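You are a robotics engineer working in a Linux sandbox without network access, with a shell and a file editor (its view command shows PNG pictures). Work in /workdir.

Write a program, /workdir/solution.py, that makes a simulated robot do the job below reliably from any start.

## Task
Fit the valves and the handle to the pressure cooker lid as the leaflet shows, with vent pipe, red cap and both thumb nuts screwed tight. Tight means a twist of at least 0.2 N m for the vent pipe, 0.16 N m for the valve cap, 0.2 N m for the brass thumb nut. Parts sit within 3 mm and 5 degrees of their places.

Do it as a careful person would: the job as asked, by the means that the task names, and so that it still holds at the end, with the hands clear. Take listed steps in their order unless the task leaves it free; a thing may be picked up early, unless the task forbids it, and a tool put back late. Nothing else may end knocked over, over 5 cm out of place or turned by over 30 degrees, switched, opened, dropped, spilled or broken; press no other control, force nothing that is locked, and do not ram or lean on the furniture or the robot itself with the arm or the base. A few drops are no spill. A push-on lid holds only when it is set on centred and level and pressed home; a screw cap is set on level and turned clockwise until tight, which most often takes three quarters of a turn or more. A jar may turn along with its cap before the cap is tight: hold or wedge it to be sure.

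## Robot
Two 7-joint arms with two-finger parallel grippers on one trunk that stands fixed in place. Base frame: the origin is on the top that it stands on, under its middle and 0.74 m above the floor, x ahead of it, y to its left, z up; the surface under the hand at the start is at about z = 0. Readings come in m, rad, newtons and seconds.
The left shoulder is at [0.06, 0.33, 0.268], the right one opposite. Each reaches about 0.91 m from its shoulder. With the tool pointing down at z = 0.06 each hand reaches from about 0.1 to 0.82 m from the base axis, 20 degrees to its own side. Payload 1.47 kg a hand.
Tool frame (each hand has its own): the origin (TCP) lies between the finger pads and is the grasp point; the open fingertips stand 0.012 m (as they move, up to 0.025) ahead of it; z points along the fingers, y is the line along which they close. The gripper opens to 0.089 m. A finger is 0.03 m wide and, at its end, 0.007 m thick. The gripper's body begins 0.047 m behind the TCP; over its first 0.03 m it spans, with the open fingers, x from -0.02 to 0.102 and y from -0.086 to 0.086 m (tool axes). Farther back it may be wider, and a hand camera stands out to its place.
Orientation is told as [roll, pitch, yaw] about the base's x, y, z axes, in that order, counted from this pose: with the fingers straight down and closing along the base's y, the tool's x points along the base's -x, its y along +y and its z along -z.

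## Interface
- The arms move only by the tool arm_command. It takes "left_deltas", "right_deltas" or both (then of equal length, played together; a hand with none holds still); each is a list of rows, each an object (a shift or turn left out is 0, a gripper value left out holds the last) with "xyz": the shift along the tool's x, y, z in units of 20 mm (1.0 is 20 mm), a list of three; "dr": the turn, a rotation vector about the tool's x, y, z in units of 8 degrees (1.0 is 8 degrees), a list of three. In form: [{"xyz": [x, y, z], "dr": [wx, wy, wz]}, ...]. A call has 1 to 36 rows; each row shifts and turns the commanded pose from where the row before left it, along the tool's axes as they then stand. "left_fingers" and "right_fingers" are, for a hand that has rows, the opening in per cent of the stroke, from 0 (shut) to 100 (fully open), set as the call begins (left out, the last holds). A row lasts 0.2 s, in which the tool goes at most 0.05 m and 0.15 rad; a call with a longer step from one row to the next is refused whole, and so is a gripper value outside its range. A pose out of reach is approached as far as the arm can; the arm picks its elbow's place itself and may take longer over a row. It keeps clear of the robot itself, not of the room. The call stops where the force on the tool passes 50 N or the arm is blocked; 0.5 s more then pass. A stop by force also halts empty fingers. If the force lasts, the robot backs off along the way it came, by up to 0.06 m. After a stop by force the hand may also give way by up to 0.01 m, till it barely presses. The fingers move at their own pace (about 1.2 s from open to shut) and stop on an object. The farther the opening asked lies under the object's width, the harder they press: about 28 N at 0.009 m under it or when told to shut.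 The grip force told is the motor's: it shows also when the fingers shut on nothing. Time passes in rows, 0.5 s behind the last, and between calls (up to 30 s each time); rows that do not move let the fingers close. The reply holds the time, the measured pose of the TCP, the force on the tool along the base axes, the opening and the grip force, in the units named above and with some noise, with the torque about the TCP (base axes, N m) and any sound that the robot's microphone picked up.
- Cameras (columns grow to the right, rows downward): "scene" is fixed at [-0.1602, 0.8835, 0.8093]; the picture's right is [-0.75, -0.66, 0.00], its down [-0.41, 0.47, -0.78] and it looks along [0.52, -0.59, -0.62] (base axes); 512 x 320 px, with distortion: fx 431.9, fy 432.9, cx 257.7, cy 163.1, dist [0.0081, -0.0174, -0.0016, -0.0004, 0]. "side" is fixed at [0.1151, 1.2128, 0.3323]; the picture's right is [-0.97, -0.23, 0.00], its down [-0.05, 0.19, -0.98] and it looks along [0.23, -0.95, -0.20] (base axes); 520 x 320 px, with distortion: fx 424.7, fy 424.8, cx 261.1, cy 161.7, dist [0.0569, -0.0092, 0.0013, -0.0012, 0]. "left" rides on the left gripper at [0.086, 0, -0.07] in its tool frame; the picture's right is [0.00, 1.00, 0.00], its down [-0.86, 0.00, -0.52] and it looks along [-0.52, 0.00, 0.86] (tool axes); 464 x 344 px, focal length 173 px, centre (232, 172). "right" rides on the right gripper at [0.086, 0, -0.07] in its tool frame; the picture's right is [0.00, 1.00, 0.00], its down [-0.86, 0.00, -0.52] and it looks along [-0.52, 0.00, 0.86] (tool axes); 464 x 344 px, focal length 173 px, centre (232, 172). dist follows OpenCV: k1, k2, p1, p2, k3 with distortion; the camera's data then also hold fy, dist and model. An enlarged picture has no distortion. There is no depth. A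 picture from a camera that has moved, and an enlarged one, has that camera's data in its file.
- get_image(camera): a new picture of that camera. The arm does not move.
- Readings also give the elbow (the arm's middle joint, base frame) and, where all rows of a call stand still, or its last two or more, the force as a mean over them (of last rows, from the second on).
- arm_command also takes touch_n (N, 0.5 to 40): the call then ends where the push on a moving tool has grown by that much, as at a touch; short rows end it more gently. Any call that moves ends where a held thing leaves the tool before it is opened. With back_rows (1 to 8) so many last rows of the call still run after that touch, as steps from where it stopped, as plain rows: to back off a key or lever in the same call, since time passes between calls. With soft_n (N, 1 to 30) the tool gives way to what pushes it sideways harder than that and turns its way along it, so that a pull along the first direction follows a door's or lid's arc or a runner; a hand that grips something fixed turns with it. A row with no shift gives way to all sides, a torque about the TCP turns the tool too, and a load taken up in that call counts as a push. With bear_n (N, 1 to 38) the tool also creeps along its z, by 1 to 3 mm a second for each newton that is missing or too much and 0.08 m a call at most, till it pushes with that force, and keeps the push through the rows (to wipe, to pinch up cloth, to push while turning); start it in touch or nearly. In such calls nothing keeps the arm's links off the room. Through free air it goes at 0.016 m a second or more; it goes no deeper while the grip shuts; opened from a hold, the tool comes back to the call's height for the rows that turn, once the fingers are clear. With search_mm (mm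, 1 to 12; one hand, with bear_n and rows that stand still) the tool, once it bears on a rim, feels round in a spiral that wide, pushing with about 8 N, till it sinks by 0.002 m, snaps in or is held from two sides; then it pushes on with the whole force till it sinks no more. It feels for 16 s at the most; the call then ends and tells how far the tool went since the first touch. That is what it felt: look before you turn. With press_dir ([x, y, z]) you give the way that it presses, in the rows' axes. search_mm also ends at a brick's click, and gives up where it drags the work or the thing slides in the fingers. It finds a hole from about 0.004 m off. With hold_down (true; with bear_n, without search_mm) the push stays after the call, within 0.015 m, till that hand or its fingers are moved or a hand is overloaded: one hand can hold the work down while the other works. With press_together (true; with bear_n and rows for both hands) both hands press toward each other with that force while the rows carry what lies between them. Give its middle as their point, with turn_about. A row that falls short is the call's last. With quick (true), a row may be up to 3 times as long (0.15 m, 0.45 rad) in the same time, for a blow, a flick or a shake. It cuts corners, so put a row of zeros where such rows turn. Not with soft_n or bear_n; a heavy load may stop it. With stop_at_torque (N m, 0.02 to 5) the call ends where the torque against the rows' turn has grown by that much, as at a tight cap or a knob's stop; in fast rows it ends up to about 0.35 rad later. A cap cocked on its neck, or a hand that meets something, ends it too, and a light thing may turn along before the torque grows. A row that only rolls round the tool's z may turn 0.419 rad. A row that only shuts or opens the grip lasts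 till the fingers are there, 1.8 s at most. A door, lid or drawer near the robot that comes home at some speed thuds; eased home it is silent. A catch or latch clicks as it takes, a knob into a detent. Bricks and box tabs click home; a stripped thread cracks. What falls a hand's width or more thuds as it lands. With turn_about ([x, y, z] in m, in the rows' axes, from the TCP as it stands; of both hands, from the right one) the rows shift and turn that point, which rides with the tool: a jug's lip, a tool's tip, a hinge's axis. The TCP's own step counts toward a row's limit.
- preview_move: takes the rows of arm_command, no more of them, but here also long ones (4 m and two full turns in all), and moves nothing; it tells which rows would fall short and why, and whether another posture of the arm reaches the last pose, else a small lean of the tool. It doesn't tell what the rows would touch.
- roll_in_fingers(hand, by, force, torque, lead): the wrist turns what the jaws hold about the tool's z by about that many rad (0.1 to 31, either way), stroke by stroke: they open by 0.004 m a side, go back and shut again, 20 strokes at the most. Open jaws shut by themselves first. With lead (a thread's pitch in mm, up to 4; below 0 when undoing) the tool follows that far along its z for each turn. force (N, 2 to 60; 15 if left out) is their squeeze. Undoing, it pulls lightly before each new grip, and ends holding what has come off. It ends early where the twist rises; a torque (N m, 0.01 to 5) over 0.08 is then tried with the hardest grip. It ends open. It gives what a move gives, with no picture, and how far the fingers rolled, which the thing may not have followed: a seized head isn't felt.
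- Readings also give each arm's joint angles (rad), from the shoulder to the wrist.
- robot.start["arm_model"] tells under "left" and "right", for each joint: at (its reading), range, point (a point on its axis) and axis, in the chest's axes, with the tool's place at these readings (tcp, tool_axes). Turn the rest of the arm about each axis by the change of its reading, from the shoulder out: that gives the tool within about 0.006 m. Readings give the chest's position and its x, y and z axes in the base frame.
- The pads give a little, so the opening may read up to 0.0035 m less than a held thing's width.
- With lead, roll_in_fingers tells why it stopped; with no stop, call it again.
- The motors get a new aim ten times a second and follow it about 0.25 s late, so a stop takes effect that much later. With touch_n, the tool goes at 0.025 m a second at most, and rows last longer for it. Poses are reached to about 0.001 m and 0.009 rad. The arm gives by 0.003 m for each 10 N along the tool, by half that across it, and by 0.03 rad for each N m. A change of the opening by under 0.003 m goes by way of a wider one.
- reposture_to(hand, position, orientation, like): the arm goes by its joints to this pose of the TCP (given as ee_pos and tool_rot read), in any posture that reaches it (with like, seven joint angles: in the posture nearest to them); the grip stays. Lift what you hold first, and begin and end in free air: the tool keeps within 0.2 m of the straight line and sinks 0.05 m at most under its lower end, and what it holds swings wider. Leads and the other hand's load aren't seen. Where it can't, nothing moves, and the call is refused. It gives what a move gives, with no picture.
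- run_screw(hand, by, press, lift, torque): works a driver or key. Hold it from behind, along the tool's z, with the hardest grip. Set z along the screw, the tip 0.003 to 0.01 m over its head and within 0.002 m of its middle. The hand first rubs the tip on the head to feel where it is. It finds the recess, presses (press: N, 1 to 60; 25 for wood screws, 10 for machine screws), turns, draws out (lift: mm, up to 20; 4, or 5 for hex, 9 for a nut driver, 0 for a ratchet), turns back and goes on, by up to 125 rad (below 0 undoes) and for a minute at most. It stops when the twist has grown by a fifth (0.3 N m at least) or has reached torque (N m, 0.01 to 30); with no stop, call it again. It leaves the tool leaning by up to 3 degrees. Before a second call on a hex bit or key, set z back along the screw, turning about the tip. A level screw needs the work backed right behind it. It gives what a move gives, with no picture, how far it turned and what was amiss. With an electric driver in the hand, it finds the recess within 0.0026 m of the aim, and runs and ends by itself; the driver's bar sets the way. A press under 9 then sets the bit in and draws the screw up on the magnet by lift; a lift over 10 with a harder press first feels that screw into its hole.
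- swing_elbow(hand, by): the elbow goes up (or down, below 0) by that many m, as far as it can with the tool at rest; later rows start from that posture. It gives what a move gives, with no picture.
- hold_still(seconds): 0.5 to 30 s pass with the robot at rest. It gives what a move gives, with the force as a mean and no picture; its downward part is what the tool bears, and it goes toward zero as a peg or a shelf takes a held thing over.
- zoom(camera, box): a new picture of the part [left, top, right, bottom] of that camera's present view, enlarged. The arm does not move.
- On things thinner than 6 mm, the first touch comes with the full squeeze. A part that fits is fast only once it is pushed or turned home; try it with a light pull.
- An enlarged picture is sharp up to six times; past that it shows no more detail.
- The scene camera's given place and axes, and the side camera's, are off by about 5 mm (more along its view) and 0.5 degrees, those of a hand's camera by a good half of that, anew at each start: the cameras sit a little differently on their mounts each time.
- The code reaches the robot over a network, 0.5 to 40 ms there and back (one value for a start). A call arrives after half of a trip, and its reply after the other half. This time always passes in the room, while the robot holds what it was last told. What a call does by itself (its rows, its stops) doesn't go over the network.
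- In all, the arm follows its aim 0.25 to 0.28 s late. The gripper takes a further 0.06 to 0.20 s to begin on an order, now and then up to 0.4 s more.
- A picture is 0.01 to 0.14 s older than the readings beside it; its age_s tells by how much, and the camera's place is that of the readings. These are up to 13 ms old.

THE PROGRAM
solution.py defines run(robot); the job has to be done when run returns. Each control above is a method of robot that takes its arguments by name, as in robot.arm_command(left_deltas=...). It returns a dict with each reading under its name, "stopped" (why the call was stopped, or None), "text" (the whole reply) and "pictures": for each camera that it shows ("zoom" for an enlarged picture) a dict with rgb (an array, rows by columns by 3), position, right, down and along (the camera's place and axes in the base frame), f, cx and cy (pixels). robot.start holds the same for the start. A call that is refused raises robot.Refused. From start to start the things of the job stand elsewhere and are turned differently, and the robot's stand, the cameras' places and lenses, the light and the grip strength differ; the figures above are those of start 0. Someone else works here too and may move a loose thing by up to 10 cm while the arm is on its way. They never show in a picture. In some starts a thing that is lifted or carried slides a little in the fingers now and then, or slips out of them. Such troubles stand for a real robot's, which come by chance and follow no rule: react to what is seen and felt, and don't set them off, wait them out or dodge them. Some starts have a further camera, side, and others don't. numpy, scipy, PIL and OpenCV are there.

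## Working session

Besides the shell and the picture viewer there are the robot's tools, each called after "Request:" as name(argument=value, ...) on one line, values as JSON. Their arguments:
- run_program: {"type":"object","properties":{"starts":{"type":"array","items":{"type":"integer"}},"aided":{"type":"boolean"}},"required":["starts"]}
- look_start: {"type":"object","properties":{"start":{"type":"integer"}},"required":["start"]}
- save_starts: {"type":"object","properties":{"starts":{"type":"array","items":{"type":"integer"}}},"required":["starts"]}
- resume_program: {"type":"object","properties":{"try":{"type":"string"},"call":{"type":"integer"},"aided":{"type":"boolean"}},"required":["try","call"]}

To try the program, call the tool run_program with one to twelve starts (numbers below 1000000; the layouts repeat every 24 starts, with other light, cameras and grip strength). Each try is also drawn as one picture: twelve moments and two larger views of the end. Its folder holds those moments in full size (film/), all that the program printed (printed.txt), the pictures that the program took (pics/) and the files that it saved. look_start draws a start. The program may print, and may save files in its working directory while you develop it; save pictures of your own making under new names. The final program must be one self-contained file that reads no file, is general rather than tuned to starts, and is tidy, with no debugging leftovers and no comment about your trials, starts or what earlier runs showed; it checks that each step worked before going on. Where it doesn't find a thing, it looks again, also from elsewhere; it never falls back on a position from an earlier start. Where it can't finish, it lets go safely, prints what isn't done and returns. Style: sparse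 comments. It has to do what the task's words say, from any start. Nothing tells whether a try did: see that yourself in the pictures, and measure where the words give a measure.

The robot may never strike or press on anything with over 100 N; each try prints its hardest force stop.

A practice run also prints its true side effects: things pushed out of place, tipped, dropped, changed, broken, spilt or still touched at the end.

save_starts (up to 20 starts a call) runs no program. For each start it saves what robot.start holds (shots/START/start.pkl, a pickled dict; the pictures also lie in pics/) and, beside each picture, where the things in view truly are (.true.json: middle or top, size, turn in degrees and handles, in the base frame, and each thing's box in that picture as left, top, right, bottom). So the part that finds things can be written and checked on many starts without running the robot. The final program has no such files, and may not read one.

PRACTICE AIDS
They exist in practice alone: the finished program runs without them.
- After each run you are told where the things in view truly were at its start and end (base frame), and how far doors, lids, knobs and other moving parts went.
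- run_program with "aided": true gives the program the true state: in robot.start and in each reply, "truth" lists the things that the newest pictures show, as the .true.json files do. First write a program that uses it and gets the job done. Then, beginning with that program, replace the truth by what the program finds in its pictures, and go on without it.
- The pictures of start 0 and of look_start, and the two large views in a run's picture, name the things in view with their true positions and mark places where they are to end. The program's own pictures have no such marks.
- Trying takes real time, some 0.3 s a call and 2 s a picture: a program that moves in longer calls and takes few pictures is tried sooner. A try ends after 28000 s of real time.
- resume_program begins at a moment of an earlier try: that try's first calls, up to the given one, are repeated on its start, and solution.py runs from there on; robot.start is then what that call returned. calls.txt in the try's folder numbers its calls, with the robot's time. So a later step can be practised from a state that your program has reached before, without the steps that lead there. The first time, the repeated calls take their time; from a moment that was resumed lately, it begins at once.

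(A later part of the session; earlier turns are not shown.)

```bash
cd /workdir && cat src/a_geom.py src/b_shapes.py src/c_view.py
```

```text
"""Fits washer, vent pipe, plunger, cap, handle, thumb nuts and weight to the pressure cooker lid."""
from collections import Counter, namedtuple
from functools import cache
from itertools import islice, product

import cv2
import numpy as np
from scipy.optimize import least_squares
from scipy.spatial.distance import cdist
from scipy.spatial.transform import Rotation

MM = 0.001
UP = np.array([0.0, 0.0, 1.0])
TOOL_DOWN = np.diag([-1.0, 1.0, -1.0])


class Failed(Exception):
    """A step did not work."""


def unit(v):
    return v / np.maximum(np.linalg.norm(v, axis=-1, keepdims=True), 1e-12)


def wrap(angle):
    return (angle + np.pi) % (2 * np.pi) - np.pi


def turn(vector):
    return cv2.Rodrigues(np.array(vector, float))[0]


def turn_of(matrix):
    return Rotation.from_matrix(matrix).as_rotvec()


def about_z(angle):
    return turn([0, 0, angle])


def about_y(angle):
    return turn([0, angle, 0])


def heading(v):
    return np.arctan2(v[1], v[0])


def angle_between(a, b):
    return np.arccos(np.clip(unit(a) @ unit(b), -1, 1))


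class Pose:
    def __init__(self, p=(0, 0, 0), R=np.eye(3)):
        self.p, self.R = np.array(p, float), np.array(R, float)

    def __matmul__(self, other):
        return Pose(self(other.p), self.R @ other.R)

    def __call__(self, points):
        return np.asarray(points) @ self.R.T + self.p

    def inverse(self):
        return Pose(-self.R.T @ self.p, self.R.T)

    def shifted(self, by):
        return Pose(self.p + by, self.R)

    @property
    def axis(self):
        return self.R[:, 2]


def aligning(a, b):
    """The shortest turn that takes direction a to direction b."""
    return turn(unit(np.cross(a, b)) * angle_between(a, b))


def tool_pose(p, yaw):
    return Pose(p, about_z(yaw) @ TOOL_DOWN)


def yaw_of(tool):
    return heading(tool.R[:, 1]) - np.pi / 2


# ---------------------------------------------------------------- shapes (sizes in mm)

def circle(r, z, x=0.0, y=0.0, count=48):
    a = np.linspace(0, 2 * np.pi, count, endpoint=False)
    return (np.c_[x + r * np.cos(a), y + r * np.sin(a), np.full(count, z)],
            np.c_[-np.sin(a), np.cos(a), np.zeros(count)])


def line(a, b, spacing):
    count = max(2, int(np.linalg.norm(b - a) / spacing))
    t = (np.arange(count)[:, None] + 0.5) / count
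    return a + t * (b - a), np.tile(unit(b - a), (count, 1))


def gap_of(excess):
    """Signed distance to a solid from how far a point lies beyond each of its faces."""
    return np.linalg.norm(np.maximum(excess, 0), axis=-1) + np.minimum(excess.max(-1), 0)


class Shape:
    def contour(self, eye):
        """Points and tangents of the edges that show from eye."""
        P, T = (np.vstack(x) for x in zip(*self.edges(eye)))
        steps = np.geomspace(0.5 * MM, 2 * self.reach, 24)[:, None, None]
        shown = ~self.inside(P + steps * unit(eye - P)).any(0)
        return P[shown], T[shown]

    def inside(self, P):
        return self.distance(P) < -0.1 * MM


class Round(Shape):
    """A turned part: (radius, height) from foot to top, which of these show as rims, and its bores."""

    def __init__(self, profile, rims, bores=()):
        self.profile = np.array(profile, float) * MM
        self.rims = [self.profile[i] for i in rims]
        self.bores = [np.array(b) * MM for b in bores]
        self.radius, self.height = self.profile.max(0)
        self.middle = UP * self.height / 2
        self.reach = np.hypot(self.radius, self.height / 2)
        self.corners = np.vstack([circle(r, z, count=12)[0] for r, z in self.profile])
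        self.walls = [(a, b) for a, b in zip(self.profile, self.profile[1:]) if b[1] > a[1]]
        self.pieces = [np.vstack([circle(*a)[0], circle(*b)[0]]) for a, b in self.walls]

    def inside(self, P):
        r = np.interp(P[..., 2], self.profile[:, 1], self.profile[:, 0])
        return (np.abs(P[..., 2] - self.height / 2) < self.height / 2 - 0.1 * MM) & (
            np.hypot(P[..., 0], P[..., 1]) < r - 0.1 * MM)

    def distance(self, P):
        r, z = np.hypot(P[..., 0], P[..., 1]), P[..., 2]
        return np.min([gap_of(np.stack([r - max(a[0], b[0]), a[1] - z, z - b[1]], -1))
                       for a, b in self.walls], axis=0)

    def edges(self, eye):
        spacing = self.radius / 8
        rims = self.rims + [(r, z) for r, z in self.bores if (eye[2] > z) == (z > 0)]
        out = [circle(r, z, count=max(10, int(2 * np.pi * r / spacing))) for r, z in rims]
        for (r0, z0), (r1, z1) in self.walls:
            c = (r0 + (r1 - r0) / (z1 - z0) * (eye[2] - z0)) / (np.hypot(*eye[:2]) + 1e-9)
            if z1 - z0 > 3.5 * MM and abs(c) < 1:
                for a in heading(eye) + np.arccos(c) * np.array([-1, 1]):
                    d = np.array([np.cos(a), np.sin(a), 0])
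                    out.append(line(r0 * d + z0 * UP, r1 * d + z1 * UP, spacing))
        return out

    def lowest(self, R):
        return (self.profile[:, 1] * R[2, 2] - self.profile[:, 0] * np.hypot(*R[2, :2])).min()


class Blocks(Shape):
    """A part made of boxes (x0, x1, y0, y1, z0, z1, rounding of the corners) and its holes (r, z, x, y)."""

    def __init__(self, boxes, holes=()):
        boxes = np.array(boxes, float) * MM
        self.low, self.high, self.rounding = boxes[:, 0:6:2], boxes[:, 1:6:2], boxes[:, 6]
        self.holes = [np.array(h) * MM for h in holes]
        self.middle = (self.low.min(0) + self.high.max(0)) / 2
        self.height = self.high[:, 2].max()
        self.reach = np.linalg.norm(self.high.max(0) - self.middle)
        ends = np.array([np.where([i & 1, i & 2, i & 4], b, a) for a, b in zip(self.low, self.high) for i in range(8)])
        self.corners = np.linspace(ends[::2], ends[1::2], 4).reshape(-1, 3)
        self.pieces = ends.reshape(-1, 8, 3)

    def distance(self, P):
        P = P[..., None, :]
        return gap_of(np.maximum(self.low - P, P - self.high)).min(-1)

    def edges(self, eye):
        out = [circle(*hole, count=20) for hole in self.holes if (eye[2] > hole[1]) == (hole[1] > 0)]
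        for low, high, rounding in zip(self.low, self.high, self.rounding):
            for k, i, j in (0, 1, 2), (1, 2, 0), (2, 0, 1):
                for si, sj in (0, 0), (0, 1), (1, 0), (1, 1):
                    a, b = low.copy(), high.copy()
                    a[i] = b[i] = (low, high)[si][i]
                    a[j] = b[j] = (low, high)[sj][j]
                    a[k], b[k] = a[k] + rounding, b[k] - rounding
                    outline = ((eye[i] > a[i]) == si) != ((eye[j] > a[j]) == sj)
                    if outline and b[k] - a[k] > 5 * MM:
                        P, T = line(a, b, self.reach / 35)
                        alone = (gap_of(np.maximum(self.low - P[:, None], P[:, None] - self.high)) < 1e-4).sum(1) < 2
                        out.append((P[alone], T[alone]))
        return out

    def lowest(self, R):
        return (self.corners @ R[2]).min()


class Easel(Shape):
    """A sheet that leans back on its stand."""

    def __init__(self, half_width, half_depth, top):
        self.sheet = np.array([[-half_width, -half_depth, 0], [half_width, -half_depth, 0],
                               [half_width, *top], [-half_width, *top]]) * MM
        self.pieces = [np.vstack([self.sheet, self.sheet[:2] * [1, -1, 1]])]
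        self.middle = self.sheet.mean(0)
        self.reach = np.linalg.norm(self.sheet[0] - self.middle)
        self.normal = unit(np.cross(self.sheet[1] - self.sheet[0], self.sheet[3] - self.sheet[0]))

    def distance(self, P):
        return np.max([np.abs(P[..., 0]) - self.sheet[1, 0], (P - self.middle) @ self.normal,
                       P[..., 1] + self.sheet[0, 1], P[..., 2] - self.sheet[2, 2]], axis=0)

    def edges(self, eye):
        return [line(a, b, 6 * MM) for a, b in zip(self.sheet, np.roll(self.sheet, 1, 0))]


class Assembly(Shape):
    """Shapes at their poses; only those in drawn count for the edges."""

    def __init__(self, members, drawn=None):
        self.members, self.drawn = members, drawn or members
        self.middle = np.mean([pose(shape.middle) for shape, pose in self.drawn], axis=0)
        self.reach = max(np.linalg.norm(pose(shape.middle) - self.middle) + shape.reach for shape, pose in members)

    def inside(self, P):
        return np.any([shape.inside(pose.inverse()(P)) for shape, pose in self.members], axis=0)

    def edges(self, eye):
        return [(pose(P), T @ pose.R.T) for shape, pose in self.drawn for P, T in shape.edges(pose.inverse()(eye))]


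SHAPES = {
    "washer": Round([(12.9, 0), (12.9, 0.6), (12.9, 3.8)], [1, 2], [(5.3, 3.8), (5.3, 0)]),
    "vent pipe": Round([(13.3, 0), (13.3, 14), (3.55, 14.6), (3.55, 35.2), (1.8, 39.3)], [0, 1, 2, 4], [(5, 0)]),
    "plunger": Round([(3.9, 0), (3.9, 11.4), (6.4, 11.4), (6.4, 21.2), (5.2, 22.9)], [0, 2, 3, 4]),
    "cap": Round([(13.7, 0), (13.7, 26.2), (13.2, 29.4), (5, 31)], [0, 1, 2], [(8.5, 0)]),
    "handle": Blocks([(41, 104, -15, 15, 0, 6, 7), (-104, -41, -15, 15, 0, 6, 7),
                      (41, 50, -11, 11, 6, 39, 2), (-50, -41, -11, 11, 6, 39, 2),
                      (-50, 50, -11.2, 11.2, 39, 49.2, 4)],
                     [(4, z, x, 0) for x in (-85.5, 85.5) for z in (0, 6)]),
    "nut": Round([(12.6, 0), (12.6, 2), (12.6, 14.9)], [1, 2], [(3.9, 14.9), (3.9, 0)]),
    "weight": Round([(15.9, 0), (15.9, 19), (15.7, 21.4), (7.3, 21.4), (10.7, 34), (8.9, 37.3)],
                    [0, 2, 3, 4, 5], [(4, 0)]),
}
LID = Round([(152, 0), (152, 13), (142, 14), (142, 22), (120, 36.5)], [1])
STUB = Round([(4.85, 0), (4.85, 0.8), (4.85, 8.2), (3.9, 8.2), (3.9, 10.9)], [1, 2, 4])
SEAT = Round([(8, 0), (8, 0.4), (7.8, 13.1)], [1, 2], [(4.5, 13.1)])
STUD = Round([(3, 0), (3, 22), (2, 23.5)], [2])
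ON_LID = {name: (shape, Pose([x * MM, y * MM, LID.height])) for name, shape, x, y in [
    ("stub", STUB, -50, 55), ("seat", SEAT, 50, 55), ("stud 1", STUD, -85.5, -35), ("stud 2", STUD, 85.5, -35)]}
BOARD = Blocks([(-75, 75, -55, 55, 0, 8, 1), (-49.5, -40.5, 6, 50, 8, 16, 1), (37, 53, 20, 36, 8, 20, 8)])
LEAFLET = Easel(210, 97, (50, 265))
HANDLE_HOLES = np.array([[-85.5, 0, 0], [85.5, 0, 0]]) * MM
WASHER_ON_BOARD = np.array([-45, 28, 16]) * MM


# marks: what is looked at to aim. Heights of the part's foot above the lid: where it meets its fitting, where it has
# entered, where it sits before any screwing, and where it ends.
Step = namedtuple("Step", "name kind marks spot meets enters sits rise pitch")
STEPS = [Step(name, kind, marks, np.array(spot) * MM, *np.array(sizes) * MM) for name, kind, marks, spot, sizes in [
    ("washer", "washer", ["stub"], (-50, 55), (10.9, 6.5, 1.5, 0, 0)),
    ("vent pipe", "vent pipe", ["washer"], (-50, 55), (10.9, 9.3, 7.5, 3, 1.5)),
    ("plunger", "plunger", ["seat"], (50, 55), (13.1, 9, 2, 2, 0)),
    ("cap", "cap", ["seat"], (50, 55), (24.5, 10, 6, 1.8, 1.5)),
    ("handle", "handle", ["stud 1", "stud 2"], (0, -35), (23.5, 12, 0, 0, 0)),
    ("first thumb nut", "nut", ["stud 1"], (-85.5, -35), (23.5, 18, 13, 7.2, 1)),
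    ("second thumb nut", "nut", ["stud 2"], (85.5, -35), (23.5, 18, 13, 7.2, 1)),
    ("weight", "weight", ["vent pipe"], (-50, 55), (42.3, 34, 25.3, 25.3, 0))]]
TIGHT = 0.2  # N m

# ---------------------------------------------------------------- pictures

RESTING = np.array([5 * MM, 5 * MM, 0, 0, 0, 0.1])
LOOSE = np.array([5 * MM, 5 * MM, 4 * MM, 0.1, 0.1, 0.1])


class View:
    """A picture with its camera; mount is the camera's error in its own axes."""

    def __init__(self, picture, mount=Pose()):
        self.rgb = picture["rgb"]
        self.size = np.array(self.rgb.shape[1::-1])
        self.f = np.array([picture["f"], picture.get("fy", picture["f"])])
        self.centre = np.array([picture["cx"], picture["cy"]]) - 0.5
        self.dist = np.array(picture.get("dist", np.zeros(5)))
        axes = np.c_[picture["right"], picture["down"], picture["along"]]
        self.told = Pose(picture["position"], Rotation.from_matrix(axes).as_matrix())
        self.pose = self.told @ mount
        self.log = np.log(self.rgb.astype(np.float32) + 20)
        self.smooth = cv2.GaussianBlur(self.log, (0, 0), 1.0)
        self.blind = np.zeros(self.rgb.shape[:2], np.uint8)
        self.edge_maps = cache(self.edge_maps)

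    def bend(self, xy):
        r2 = np.minimum((xy ** 2).sum(-1, keepdims=True), 1)
        return 1 + r2 * (self.dist[0] + r2 * self.dist[1])

    def depth(self, P):
        return (P - self.pose.p) @ self.pose.axis

    def pixel(self, P):
        d = (P - self.pose.p) @ self.pose.R
        xy = d[..., :2] / np.maximum(d[..., 2:], 1e-6)
        return self.centre + self.f * xy * self.bend(xy)

    def on_level(self, uv, z):
        xy = (np.asarray(uv) - self.centre) / self.f
        xy = xy / self.bend(xy)
        ray = np.concatenate([xy, np.ones_like(xy[..., :1])], -1) @ self.pose.R.T
        return self.pose.p + ray * (z - self.pose.p[2]) / np.minimum(ray[..., 2:], -1e-3)

    def shows(self, uv, border=0):
        i = np.clip(uv, 0, self.size - 1).round().astype(int)
        within = ((uv >= border) & (uv <= self.size - 1 - border)).all(-1)
        return within & (self.blind[i[..., 1], i[..., 0]] == 0)

    def cover(self, balls):
        """A mask of the pixels that balls hide."""
        mask = np.zeros_like(self.blind)
        balls = balls[self.depth(balls[:, :3]) > 1.1 * balls[:, 3]]
        ray = balls[:, :3] - self.pose.p
        u = unit(np.cross(ray, self.pose.R[:, 0] + 0.01))
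        v = unit(np.cross(ray, u))
        ring = circle(1.08, 0, count=10)[0]
        rims = balls[:, None, :3] + balls[:, None, 3:] * (ring[:, :1] * u[:, None] + ring[:, 1:2] * v[:, None])
        for rim in np.clip(self.pixel(rims), -1e4, 1e4):
            cv2.fillConvexPoly(mask, rim.round().astype(np.int32), 1)
        return mask

    def silhouette(self, pieces, pose):
        mask = np.zeros_like(self.blind)
        for piece in pieces:
            points = pose(piece)
            points = points[self.depth(points) > 0.01]
            if len(points) > 2:
                hull = cv2.convexHull(np.clip(self.pixel(points), -1e4, 1e4).round().astype(np.int32))
                cv2.fillConvexPoly(mask, hull, 1)
        return mask > 0

    def sample(self, image, uv):
        uv = np.clip(uv, -1e4, 1e4).astype(np.float32)
        grid = uv if uv.ndim == 3 else uv[None]
        values = cv2.remap(image, grid[..., 0], grid[..., 1], cv2.INTER_LINEAR, borderMode=cv2.BORDER_REPLICATE)
        return values if uv.ndim == 3 else values[0]

    def outline(self, shape, pose):
        """A shape's edges in the world and in the picture, with their normals there."""
        P, T = shape.contour(pose.inverse()(self.pose.p))
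        P = pose(P)
        uv = self.pixel(P)
        t = unit(self.pixel(P + 1e-4 * T @ pose.R.T) - uv)
        return P, uv, np.c_[-t[:, 1], t[:, 0]]

    def nearest_edges(self, uv, normal, reach):
        offsets = np.arange(-reach - 1, reach + 1.1, 0.5)
        values = self.sample(self.smooth, uv[:, None] + offsets[:, None] * normal[:, None])
        slope = np.linalg.norm(values[:, 2:] - values[:, :-2], axis=2)
        before, here, after = slope[:, :-2], slope[:, 1:-1], slope[:, 2:]
        offsets = offsets[2:-2]
        merit = np.sqrt(here) * ((here >= before) & (here >= after)) * np.exp(-0.5 * (offsets / reach) ** 2)
        pick = np.arange(len(uv)), merit.argmax(1)
        bow = np.minimum(before[pick] - 2 * here[pick] + after[pick], -1e-6)
        found = merit[pick] > 0
        shift = offsets[pick[1]] + found * 0.25 * (before[pick] - after[pick]) / bow
        return shift, found * np.clip((here[pick] - 0.015) / 0.06, 0, 1)

    def edge_terms(self, shape, pose, reach):
        """For each edge point: where it is, its error in pixels, the error's gradient and a weight."""
        P, uv, normal = self.outline(shape, pose)
        shown = self.shows(uv, 2)
        if shown.sum() < 8:
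            return np.zeros((0, 3)), np.zeros(0), np.zeros((0, 3)), np.zeros(0)
        P, uv, normal = P[shown], uv[shown], normal[shown]
        shift, strength = self.nearest_edges(uv, normal, reach)
        gradient = np.stack([((self.pixel(P + d) - uv) * normal).sum(1) for d in np.eye(3) * 1e-5], 1) / 1e-5
        return P, shift, gradient, strength

    def support(self, shape, pose):
        """The share of a shape's edges that the picture bears out, and their length in the picture."""
        P, shift, _, strength = self.edge_terms(shape, pose, 2)
        if len(P) < 0.5 * len(self.outline(shape, pose)[0]) or not len(P):
            return 0.0
        return float((strength * np.exp(-0.5 * (shift / 1.6) ** 2)).mean())

    def edge_maps(self, step):
        """Edge strength in eight directions, at one pixel in step."""
        small = cv2.resize(cv2.GaussianBlur(self.log, (0, 0), 0.5 * step), None, fx=1 / step, fy=1 / step,
                           interpolation=cv2.INTER_AREA)
        gx, gy = cv2.Sobel(small, -1, 1, 0) / 8, cv2.Sobel(small, -1, 0, 1) / 8
        along = [np.linalg.norm(gx * np.cos(a) + gy * np.sin(a), axis=2) for a in np.arange(8) * np.pi / 8]
        maps = [np.tanh(np.maximum(along[k] - along[k - 4], 0) / 0.07) for k in range(8)]
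        return np.array([m - 0.6 * cv2.blur(m, (9, 9)) for m in maps], np.float32)


def solve_weighted(J, error, weight, prior, x, reach):
    """A robust least-squares step from x, drawn toward zero by prior."""
    step = np.zeros(len(x))
    for _ in range(4):
        w = weight / (1 + ((error - J @ step) / max(0.7, reach / 3)) ** 2)
        step = np.linalg.solve(J.T @ (w[:, None] * J) + np.diag(prior), J.T @ (w * error) - prior * x)
    return step


def refine(views, shape, pose, slack, axes=np.eye(3), reaches=(8, 5, 3, 2, 2)):
    """Fits a pose to the edges. slack: how far it may shift along and turn about axes."""
    x, start, pivot = np.zeros(6), pose, pose(shape.middle)
    prior = 1 / np.maximum(slack, 1e-5) ** 2
    for reach in reaches:
        P, shift, gradient, strength = (np.concatenate(a) for a in
                                        zip(*[v.edge_terms(shape, pose, reach) for v in views]))
        if len(P) < 8:
            break
        J = np.c_[gradient @ axes, np.cross(P - pose(shape.middle), gradient) @ axes]
        x += solve_weighted(J, shift, strength * 40 / len(P), prior, x, reach)
        R = turn(axes @ x[3:]) @ start.R
        pose = Pose(pivot + axes @ x[:3] - R @ shape.middle, R)
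    return pose


def locate(view, shape, pose, within):
    """Looks for a shape near a pose, resting in the same way; also tells how well it fits."""
    fits = [refine([view], shape, slide(view, shape, [pose], reach, 1)[0], RESTING) for reach in (within, within / 4)]
    return max(((fit, view.support(shape, fit)) for fit in fits), key=lambda rated: rated[1])


def triangulate(views, shape, pose, within):
    """The pose near a given one, at any height and tilt, that fits several views."""
    middle = pose(shape.middle)
    rays = [unit(slide(view, shape, [pose], within, 1)[0](shape.middle) - view.pose.p) for view in views]
    across = [np.eye(3) - np.outer(ray, ray) for ray in rays]
    shift = np.linalg.solve(sum(across) + 0.002 * np.eye(3), sum(a @ (v.pose.p - middle) for a, v in zip(across, views)))
    return refine(views, shape, pose.shifted(shift), LOOSE)


def slide(view, shape, guesses, within, keep=3):
    """Slides each guessed pose over the picture, by up to within (m); the best few, at their own heights."""
    scale = view.f[0] / view.depth(guesses[0](shape.middle))
    step = int(np.clip(round(scale * min(shape.reach, 0.02) / 25), 1, 3))
    span = int(np.clip(within * scale / step, 2, view.size[0] / step))
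    maps = np.pad(view.edge_maps(step), ((0, 0), (2 * span, 2 * span), (2 * span, 2 * span)))
    rated = []
    for guess in guesses:
        _, uv, normal = view.outline(shape, guess)
        cells = ((uv + 0.5) / step - 0.5).round().astype(int) + span
        bins = (np.arctan2(normal[:, 1], normal[:, 0]) * 8 / np.pi).round().astype(int) % 8
        total = np.zeros((2 * span + 1, 2 * span + 1), np.float32)
        for (u, v), k in zip(cells, bins):
            if 0 <= u < maps.shape[2] - 2 * span and 0 <= v < maps.shape[1] - 2 * span:
                total += maps[k, v:v + 2 * span + 1, u:u + 2 * span + 1]
        _, best, _, at = cv2.minMaxLoc(total)
        middle = guess(shape.middle)
        moved = view.on_level(view.pixel(middle) + (np.array(at) - span) * step, middle[2])
        rated.append((best / (len(uv) + 20), guess.shifted(moved - middle)))
    return [pose for _, pose in sorted(rated, key=lambda r: -r[0])[:keep]]
```

```bash
cd /workdir && cat src/d_table.py src/e_body.py src/f_room.py
```

```text
# ---------------------------------------------------------------- the table from above

def chroma(rgb, blur=0.7):
    """Log ratios red/green and green/blue."""
    log = np.log(cv2.GaussianBlur(rgb.astype(np.float32), (0, 0), blur) + 4)
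    return log[..., :2] - log[..., 1:]


def wood_and_grey(view):
    """The chroma of the table and of colourless things in a wide picture."""
    c = chroma(view.rgb).reshape(-1, 2)
    level = np.percentile(c[:, 0], 95) - 0.12
    for _ in range(5):
        wood, grey = np.median(c[c[:, 0] > level], axis=0), np.median(c[c[:, 0] <= level], axis=0)
        level = 0.55 * wood[0] + 0.45 * grey[0]
    return wood, grey


class TableMap:
    """Where pictures have shown bare wood."""
    CELL = 0.005
    LOW = np.array([-0.8, -1.3])
    COUNT = (420, 520)

    def __init__(self):
        cells = np.stack(np.meshgrid(*map(np.arange, self.COUNT), indexing="ij"), -1)
        self.points = np.dstack([self.LOW + cells * self.CELL, np.zeros(self.COUNT)])
        self.wood = np.zeros(self.COUNT, bool)
        self.other = np.zeros(self.COUNT, bool)
        self.sure = np.zeros(self.COUNT, bool)

    def add(self, view):
        wood, grey = wood_and_grey(view)
        if wood[0] - grey[0] < 0.15:
            return
        uv = view.pixel(self.points)
        ray = unit(self.points - view.pose.p)
        shown = view.shows(uv, 1) & (ray[..., 2] < -0.3) & (ray @ view.pose.axis > 0.4)
        woody = view.sample(chroma(view.rgb)[..., 0], uv) > 0.55 * wood[0] + 0.45 * grey[0]
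        self.other |= shown & ~woody
        found = cv2.morphologyEx((shown & woody).astype(np.uint8), cv2.MORPH_OPEN, np.ones((5, 5)))
        _, labels, stats, _ = cv2.connectedComponentsWithStats(found)
        found = (found > 0) & (stats[labels, cv2.CC_STAT_AREA] * self.CELL ** 2 > 0.02)
        self.wood |= found
        doubt = 0.007 * view.pose.p[2] / np.maximum(ray[..., 2] ** 2, 0.09)
        self.sure |= cv2.distanceTransform(found.astype(np.uint8), cv2.DIST_L2, 3) * self.CELL > doubt

    def outline(self):
        """The middle, axes and half sides of the rectangle round the wood."""
        middle, sides, angle = cv2.minAreaRect(self.points[self.sure][:, :2].astype(np.float32))
        return Pose([*middle, 0], about_z(np.radians(angle))), np.array(sides) / 2

    def match(self, covered, bare, inset):
        """The place, at least inset within the table, that best suits a pattern of covered and bare cells."""
        frame, half = self.outline()
        box = tuple(slice(i.min(), i.max() + 1) for i in np.nonzero(self.wood))
        wood, points = self.wood[box].astype(np.float32), self.points[box]
        hidden = (self.other & ~self.wood)[box].astype(np.float32)
        covered, bare = covered / covered.sum(), bare / bare.sum()
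        rating = (cv2.filter2D(wood, -1, bare - 2 * covered, borderType=cv2.BORDER_CONSTANT)
                  + cv2.filter2D(hidden, -1, covered, borderType=cv2.BORDER_CONSTANT))
        rating[(np.abs(frame.inverse()(points)[..., :2]) > half - inset).any(-1)] = -1
        best = np.unravel_index(rating.argmax(), rating.shape)
        return rating[best], points[best].copy()

    def offsets(self, half):
        steps = np.arange(-half, half + 1) * self.CELL
        return np.stack(np.meshgrid(steps, steps, indexing="ij"), -1)

    def lid(self):
        r = np.linalg.norm(self.offsets(40), axis=2)
        return self.match(r < LID.radius, (r > LID.radius + 0.008) & (r < LID.radius + 0.04), 0.14)

    def leaflet(self, lid):
        """The leaflet's stand, which faces the lid; y points to its back."""
        rated = [(-1, Pose())]
        square = heading(self.outline()[0].R[:, 0]) + np.arange(4)[:, None] * np.pi / 2
        for yaw in (square + np.radians(np.arange(-15, 16, 3))).ravel():
            R = about_z(yaw)
            x, y = np.moveaxis(self.offsets(54) @ R[:2, :2], -1, 0)
            stand = (np.abs(x) < 0.21) & (np.abs(y) < 0.096)
            beside = (np.abs(x) < 0.24) & (y > -0.126) & (y < -0.06) & ~stand
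            rating, place = self.match(stand & (y < 0), beside, 0.05)
            if (place - lid) @ R[:, 1] > 0.2:
                rated.append((rating, Pose(place, R)))
        return max(rated, key=lambda r: r[0])


# ---------------------------------------------------------------- the robot's body

HAND_CAMERA = Pose([0.086, 0, -0.07], about_y(np.radians(-31.1)) @ about_z(np.pi / 2))
STROKE = 0.089


def fingertip(width):
    """How far the fingertips stand ahead of the TCP."""
    return np.interp(width, [0, 0.013, 0.022, 0.031, 0.045, 0.062, 0.089],
                     [0.0243, 0.0254, 0.0254, 0.0248, 0.0235, 0.0206, 0.0124])


def beads(a, b, radius, count):
    a, b = np.array([*a, radius]), np.array([*b, radius])
    return a + np.arange(count)[:, None] / (count - 1) * (b - a)


@cache
def finger_balls(width):
    """Balls (x, y, z, r) in the tool frame that fill the fingers."""
    tip, half, out = fingertip(width), width / 2, []
    for side in -1, 1:
        for back, r in (0.0035, 0.0035), (0.010, 0.0038), (0.018, 0.0045), (0.027, 0.006), (0.037, 0.007):
            y = side * (half + r)
            out.append(beads([r - 0.015, y, tip - back], [0.015 - r, y, tip - back], r, 5 if r < 0.005 else 3))
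        for y in side * (half + 0.001), side * (half + 0.006):
            out.append(beads([-0.014, y, tip - 0.001], [0.014, y, tip - 0.001], 0.001, 7))
    return np.vstack(out)


@cache
def hand_balls(width):
    """The same for knuckles, body, camera and wrist."""
    tip, half = fingertip(width), width / 2
    out = [beads([0.086, 0, -0.072], [0.04, 0, -0.12], 0.022, 4), beads([0, 0, -0.13], [0, 0, -0.26], 0.047, 4),
           beads([-0.05, 0, -0.09], [-0.05, 0, -0.12], 0.027, 2)]
    for side in -1, 1:
        out += [beads([0, side * (half + 0.016), tip - 0.055], [0, side * (half + 0.026), tip - 0.075], 0.018, 3),
                beads([0, side * (half + 0.026), tip - 0.075], [0, side * 0.035, -0.085], 0.018, 3),
                [[0, side * 0.016, -0.087, 0.038]]]
    return np.vstack(out)


# the hand as the robot keeps it from its own body: open, and with more room round the camera
OPEN_HAND = np.vstack([hand_balls(STROKE), finger_balls(STROKE)[::4], [*HAND_CAMERA.p, 0.039]])
MAST = np.vstack([beads([0, 0, 0.02], [0, 0, 0.07], 0.05, 3), beads([0.03, 0, 0.1], [-0.09, 0, 0.1], 0.04, 5),
                  beads([0, 0, 0.11], [-0.17, 0, 0.75], 0.028, 18), beads([-0.17, 0, 0.8], [-0.05, 0, 0.95], 0.1, 3)])


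def placed(pose, balls):
    return np.c_[pose(balls[:, :3]), balls[:, 3]]


def ball_gap(a, b):
    return (cdist(a[:, :3], b[:, :3]) - a[:, 3:] - b[:, 3]).min()


class Chain:
    """The kinematics of an arm."""

    def __init__(self, model, chest):
        self.at, self.range = np.array(model["at"]), np.array(model["range"])
        self.points, self.axes = chest(model["point"]), unit(np.array(model["axis"]) @ chest.R.T)
        self.tool = chest @ Pose(model["tcp"], Rotation.from_matrix(np.array(model["tool_axes"]).T).as_matrix())
        self.cross = np.array([np.cross(np.eye(3), a) for a in self.axes])
        self.shoulder, self.sense = self.points[0], np.sign(self.axes[6] @ self.tool.axis)
        foot = self.shoulder * [1, 1, 0]
        self.column = np.vstack([beads(foot + 0.02 * UP, foot + 0.28 * UP, 0.05, 11),
                                 [[*(foot - 0.03 * UP), 0.072], [*(foot + [-0.075, 0, 0.03]), 0.035]]])
        self.turret = np.array([[*(self.shoulder + 0.05 * UP), 0.14]])

    def forward(self, q):
        """The tool's pose, and a point on each joint's axis and its direction."""
        a = (np.asarray(q) - self.at)[:, None, None]
        turns = np.eye(3) + np.sin(a) * self.cross + (1 - np.cos(a)) * self.cross @ self.cross
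        R, t, points, axes = np.eye(3), np.zeros(3), [], []
        for point, axis, step in zip(self.points, self.axes, turns):
            points.append(R @ point + t)
            axes.append(R @ axis)
            R = R @ step
            t = points[-1] - R @ point
        return Pose(t, R) @ self.tool, np.array(points), np.array(axes)

    def inverse(self, goal, q=None, swivel=0.0):
        """Joints for a tool pose, near q or else with the elbow up; None if there are none."""
        away = goal.p - 0.247 * goal.axis - self.shoulder
        if np.linalg.norm(away) > 0.725:
            return None
        if q is None:
            far = np.linalg.norm(away[:2])
            q = [np.sign(self.axes[0, 2]) * heading(away), 3 * far - 1.3, swivel, 3.6 - 3.3 * far, 0, 0.9, 0]
            q[6] = self.spin_for(q, goal)
        q, free = np.array(q, float), [0, 1, 3, 4, 5, 6]
        for _ in range(30):
            pose, points, axes = self.forward(q)
            error = np.r_[goal.p - pose.p, 0.3 * cv2.Rodrigues(goal.R @ pose.R.T)[0].ravel()]
            if np.linalg.norm(error) < 3e-4:
                q = wrap(q)
                return q if ((q > self.range[:, 0] + 0.05) & (q < self.range[:, 1] - 0.05)).all() else None
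            J = np.vstack([np.cross(axes, pose.p - points).T, 0.3 * axes.T])[:, free]
            step = J.T @ np.linalg.solve(J @ J.T + 1e-4 * np.eye(6), error)
            q[free] += step * min(1, 0.5 / np.abs(step).max())
        return None

    def spin_for(self, q, goal):
        return self.sense * heading(self.forward(q)[0].R.T @ goal.R[:, 0])

    def links(self, q):
        """The tool's pose and balls for the upper arm and for the forearm."""
        pose, (shoulder, _, upper, elbow, wrist, _, flange), axes = self.forward(q)
        up, out = unit(upper - shoulder), axes[4] * np.sign(axes[4] @ (wrist - elbow))
        axes = axes * np.sign(axes[0, 2])
        bend, root = shoulder + 0.07 * axes[1], wrist - 0.24 * out
        upper_arm = [beads(bend, bend + 0.1 * up, 0.052, 3), beads(shoulder + 0.16 * up, elbow, 0.052, 4)]
        forearm = [beads(elbow - 0.065 * axes[3], root - 0.04 * axes[3], 0.05, 3),
                   beads(root, wrist - 0.12 * out, 0.046, 3),
                   beads(wrist - 0.09 * out - 0.04 * axes[5], wrist - 0.06 * axes[5], 0.042, 3),
                   beads(wrist, flange - 0.097 * pose.axis, 0.044, 3)]
        return pose, np.vstack(upper_arm), np.vstack(forearm)


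# ---------------------------------------------------------------- what stands where

class Thing:
    def __init__(self, kind, pose):
        self.kind, self.pose = kind, pose
        self.shape = BOARD if kind == "board" else SHAPES[kind]

    @property
    def middle(self):
        return self.pose(self.shape.middle)


class Room:
    def __init__(self):
        self.map, self.views = TableMap(), []
        self.table, self.half, self.walls = Pose(), np.ones(2), []
        self.lid = self.leaflet = None
        self.loose, self.last_seen = [], {}
        self.keep_off = [np.zeros(3)]  # places near which nothing is put down
        self.on_lid = dict(ON_LID)

    def read_map(self):
        """Takes lid and leaflet from the map; tells whether they were plain to see."""
        if self.map.sure.sum() * self.map.CELL ** 2 < 0.1:
            return False
        lid_rating, lid = self.map.lid()
        leaflet_rating, self.leaflet = self.map.leaflet(lid)
        self.lid = Pose(lid)
        self.add_view()
        return min(lid_rating, leaflet_rating) > 1.5

    def add_view(self, view=None):
        """Brings leaflet and walls up to date; only the side that the leaflet faces is taken to be open."""
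        if view:
            self.map.add(view)
            self.views.append(view)
        fit = refine(self.views[-8:], LEAFLET, self.leaflet, np.array([0.02, 0.02, 0, 0, 0, 0.08]),
                     reaches=(12, 8, 5, 3, 2))
        if np.linalg.norm(fit.p - self.leaflet.p) < 0.04:
            self.leaflet = fit
        self.table, self.half = self.map.outline()
        self.walls = []
        for k, side in (0, -1), (0, 1), (1, -1), (1, 1):
            normal = side * self.table.R[:, k]
            behind = normal @ self.leaflet.R[:, 1]
            edge = max(normal @ self.table.p + self.half[k], 0.06 * normal[0] + 0.33 * abs(normal[1]) + 0.07)
            if behind > -0.7:
                self.walls.append((normal, edge + (-0.005 if behind > 0.7 else 0.08)))

    def site(self, step, height=None):
        return self.lid @ Pose([*step.spot, LID.height + (step.rise if height is None else height)])

    def on_table(self, P, inset=0.0):
        return (np.abs(self.table.inverse()(P)[..., :2]) < self.half - inset).all(-1)

    def solids(self, skip=()):
        out = [(t.shape, t.pose) for t in self.loose if t not in skip]
        if self.lid:
            out += [(LID, self.lid)] + [(s, self.lid @ p) for name, (s, p) in self.on_lid.items() if name not in skip]
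        return out

    def gap_to_things(self, balls, skip=()):
        """The gap from balls to the table and all on it but the leaflet."""
        gap = (balls[:, 2] - balls[:, 3]).min()
        if gap < 0.16:
            for shape, pose in self.solids(skip):
                near = np.linalg.norm(balls[:, :3] - pose(shape.middle), axis=1) - balls[:, 3] < shape.reach + gap
                if near.any():
                    gap = min(gap, (shape.distance((balls[near, :3] - pose.p) @ pose.R) - balls[near, 3]).min())
        return gap

    def gap_to_leaflet(self, balls):
        if self.leaflet is None:
            return (balls[:, 2] - balls[:, 3]).min() - 0.19
        return (LEAFLET.distance(self.leaflet.inverse()(balls[:, :3])) - balls[:, 3]).min()

    def gap_to_walls(self, balls):
        return min([(offset - balls[:, :3] @ normal - balls[:, 3]).min() for normal, offset in self.walls] + [1.0])

    def from_lid(self, P):
        return np.linalg.norm((P - self.lid.p)[..., :2], axis=-1)

    def level(self, spot):
        """The height of what a part would rest on there."""
        out = self.from_lid(spot)
        if out < LID.radius:
            return np.interp(-out, -LID.profile[1:, 0], LID.profile[1:, 1])
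        for board in (t for t in self.loose if t.kind == "board"):
            local = board.pose.inverse()(spot)[:2]
            under = ((local > BOARD.low[:, :2]) & (local < BOARD.high[:, :2])).all(1)
            if under.any():
                return BOARD.high[under, 2].max()
        return 0.0

    def levels(self, spot, kind):
        """The heights that a part seen about there may rest at."""
        levels, out = {self.level(spot)}, self.from_lid(spot)
        if abs(out - 0.135) < 0.03:
            levels |= {0.0, LID.height}
        if kind == "washer" and out > LID.radius:
            levels.add(WASHER_ON_BOARD[2])
        return sorted(levels)

    def forget(self, thing):
        self.loose = [other for other in self.loose if other is not thing]
        self.last_seen[thing.kind] = thing.middle

    def free_spots(self, near, reach, shoulders, skip=()):
        """Places on the table with room round them; first those near a point and handy for one of the shoulders."""
        x, y = np.meshgrid(np.arange(0.1, 0.8, 0.02), np.arange(-0.8, 0.8, 0.02))
        spots = np.c_[x.ravel(), y.ravel(), np.zeros(x.size)]
        gap = np.min([shape.distance(pose.inverse()(spots + 0.004 * UP)) for shape, pose in self.solids(skip)], axis=0)
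        apart = cdist(spots, self.keep_off).min(1) - reach
        free = (self.on_table(spots, reach + 0.07) & (gap > reach + 0.03) & (apart > 0.15)
                & (LEAFLET.distance(self.leaflet.inverse()(spots)) > reach + 0.06))
        away = cdist(spots[:, :2], np.array(shoulders)[:, :2])
        cost = (np.linalg.norm((spots - near)[:, :2], axis=1) + 3 * np.maximum(0, reach + 0.07 - gap)
                + 2 * np.maximum(0, 0.25 - apart) + 5 * np.maximum(0, np.abs(away - 0.43) - 0.13).min(1))
        picked = []
        for spot in spots[free][np.argsort(cost[free])]:
            if all(np.linalg.norm(spot - other) > 0.07 for other in picked):
                picked.append(spot)
        return picked
```

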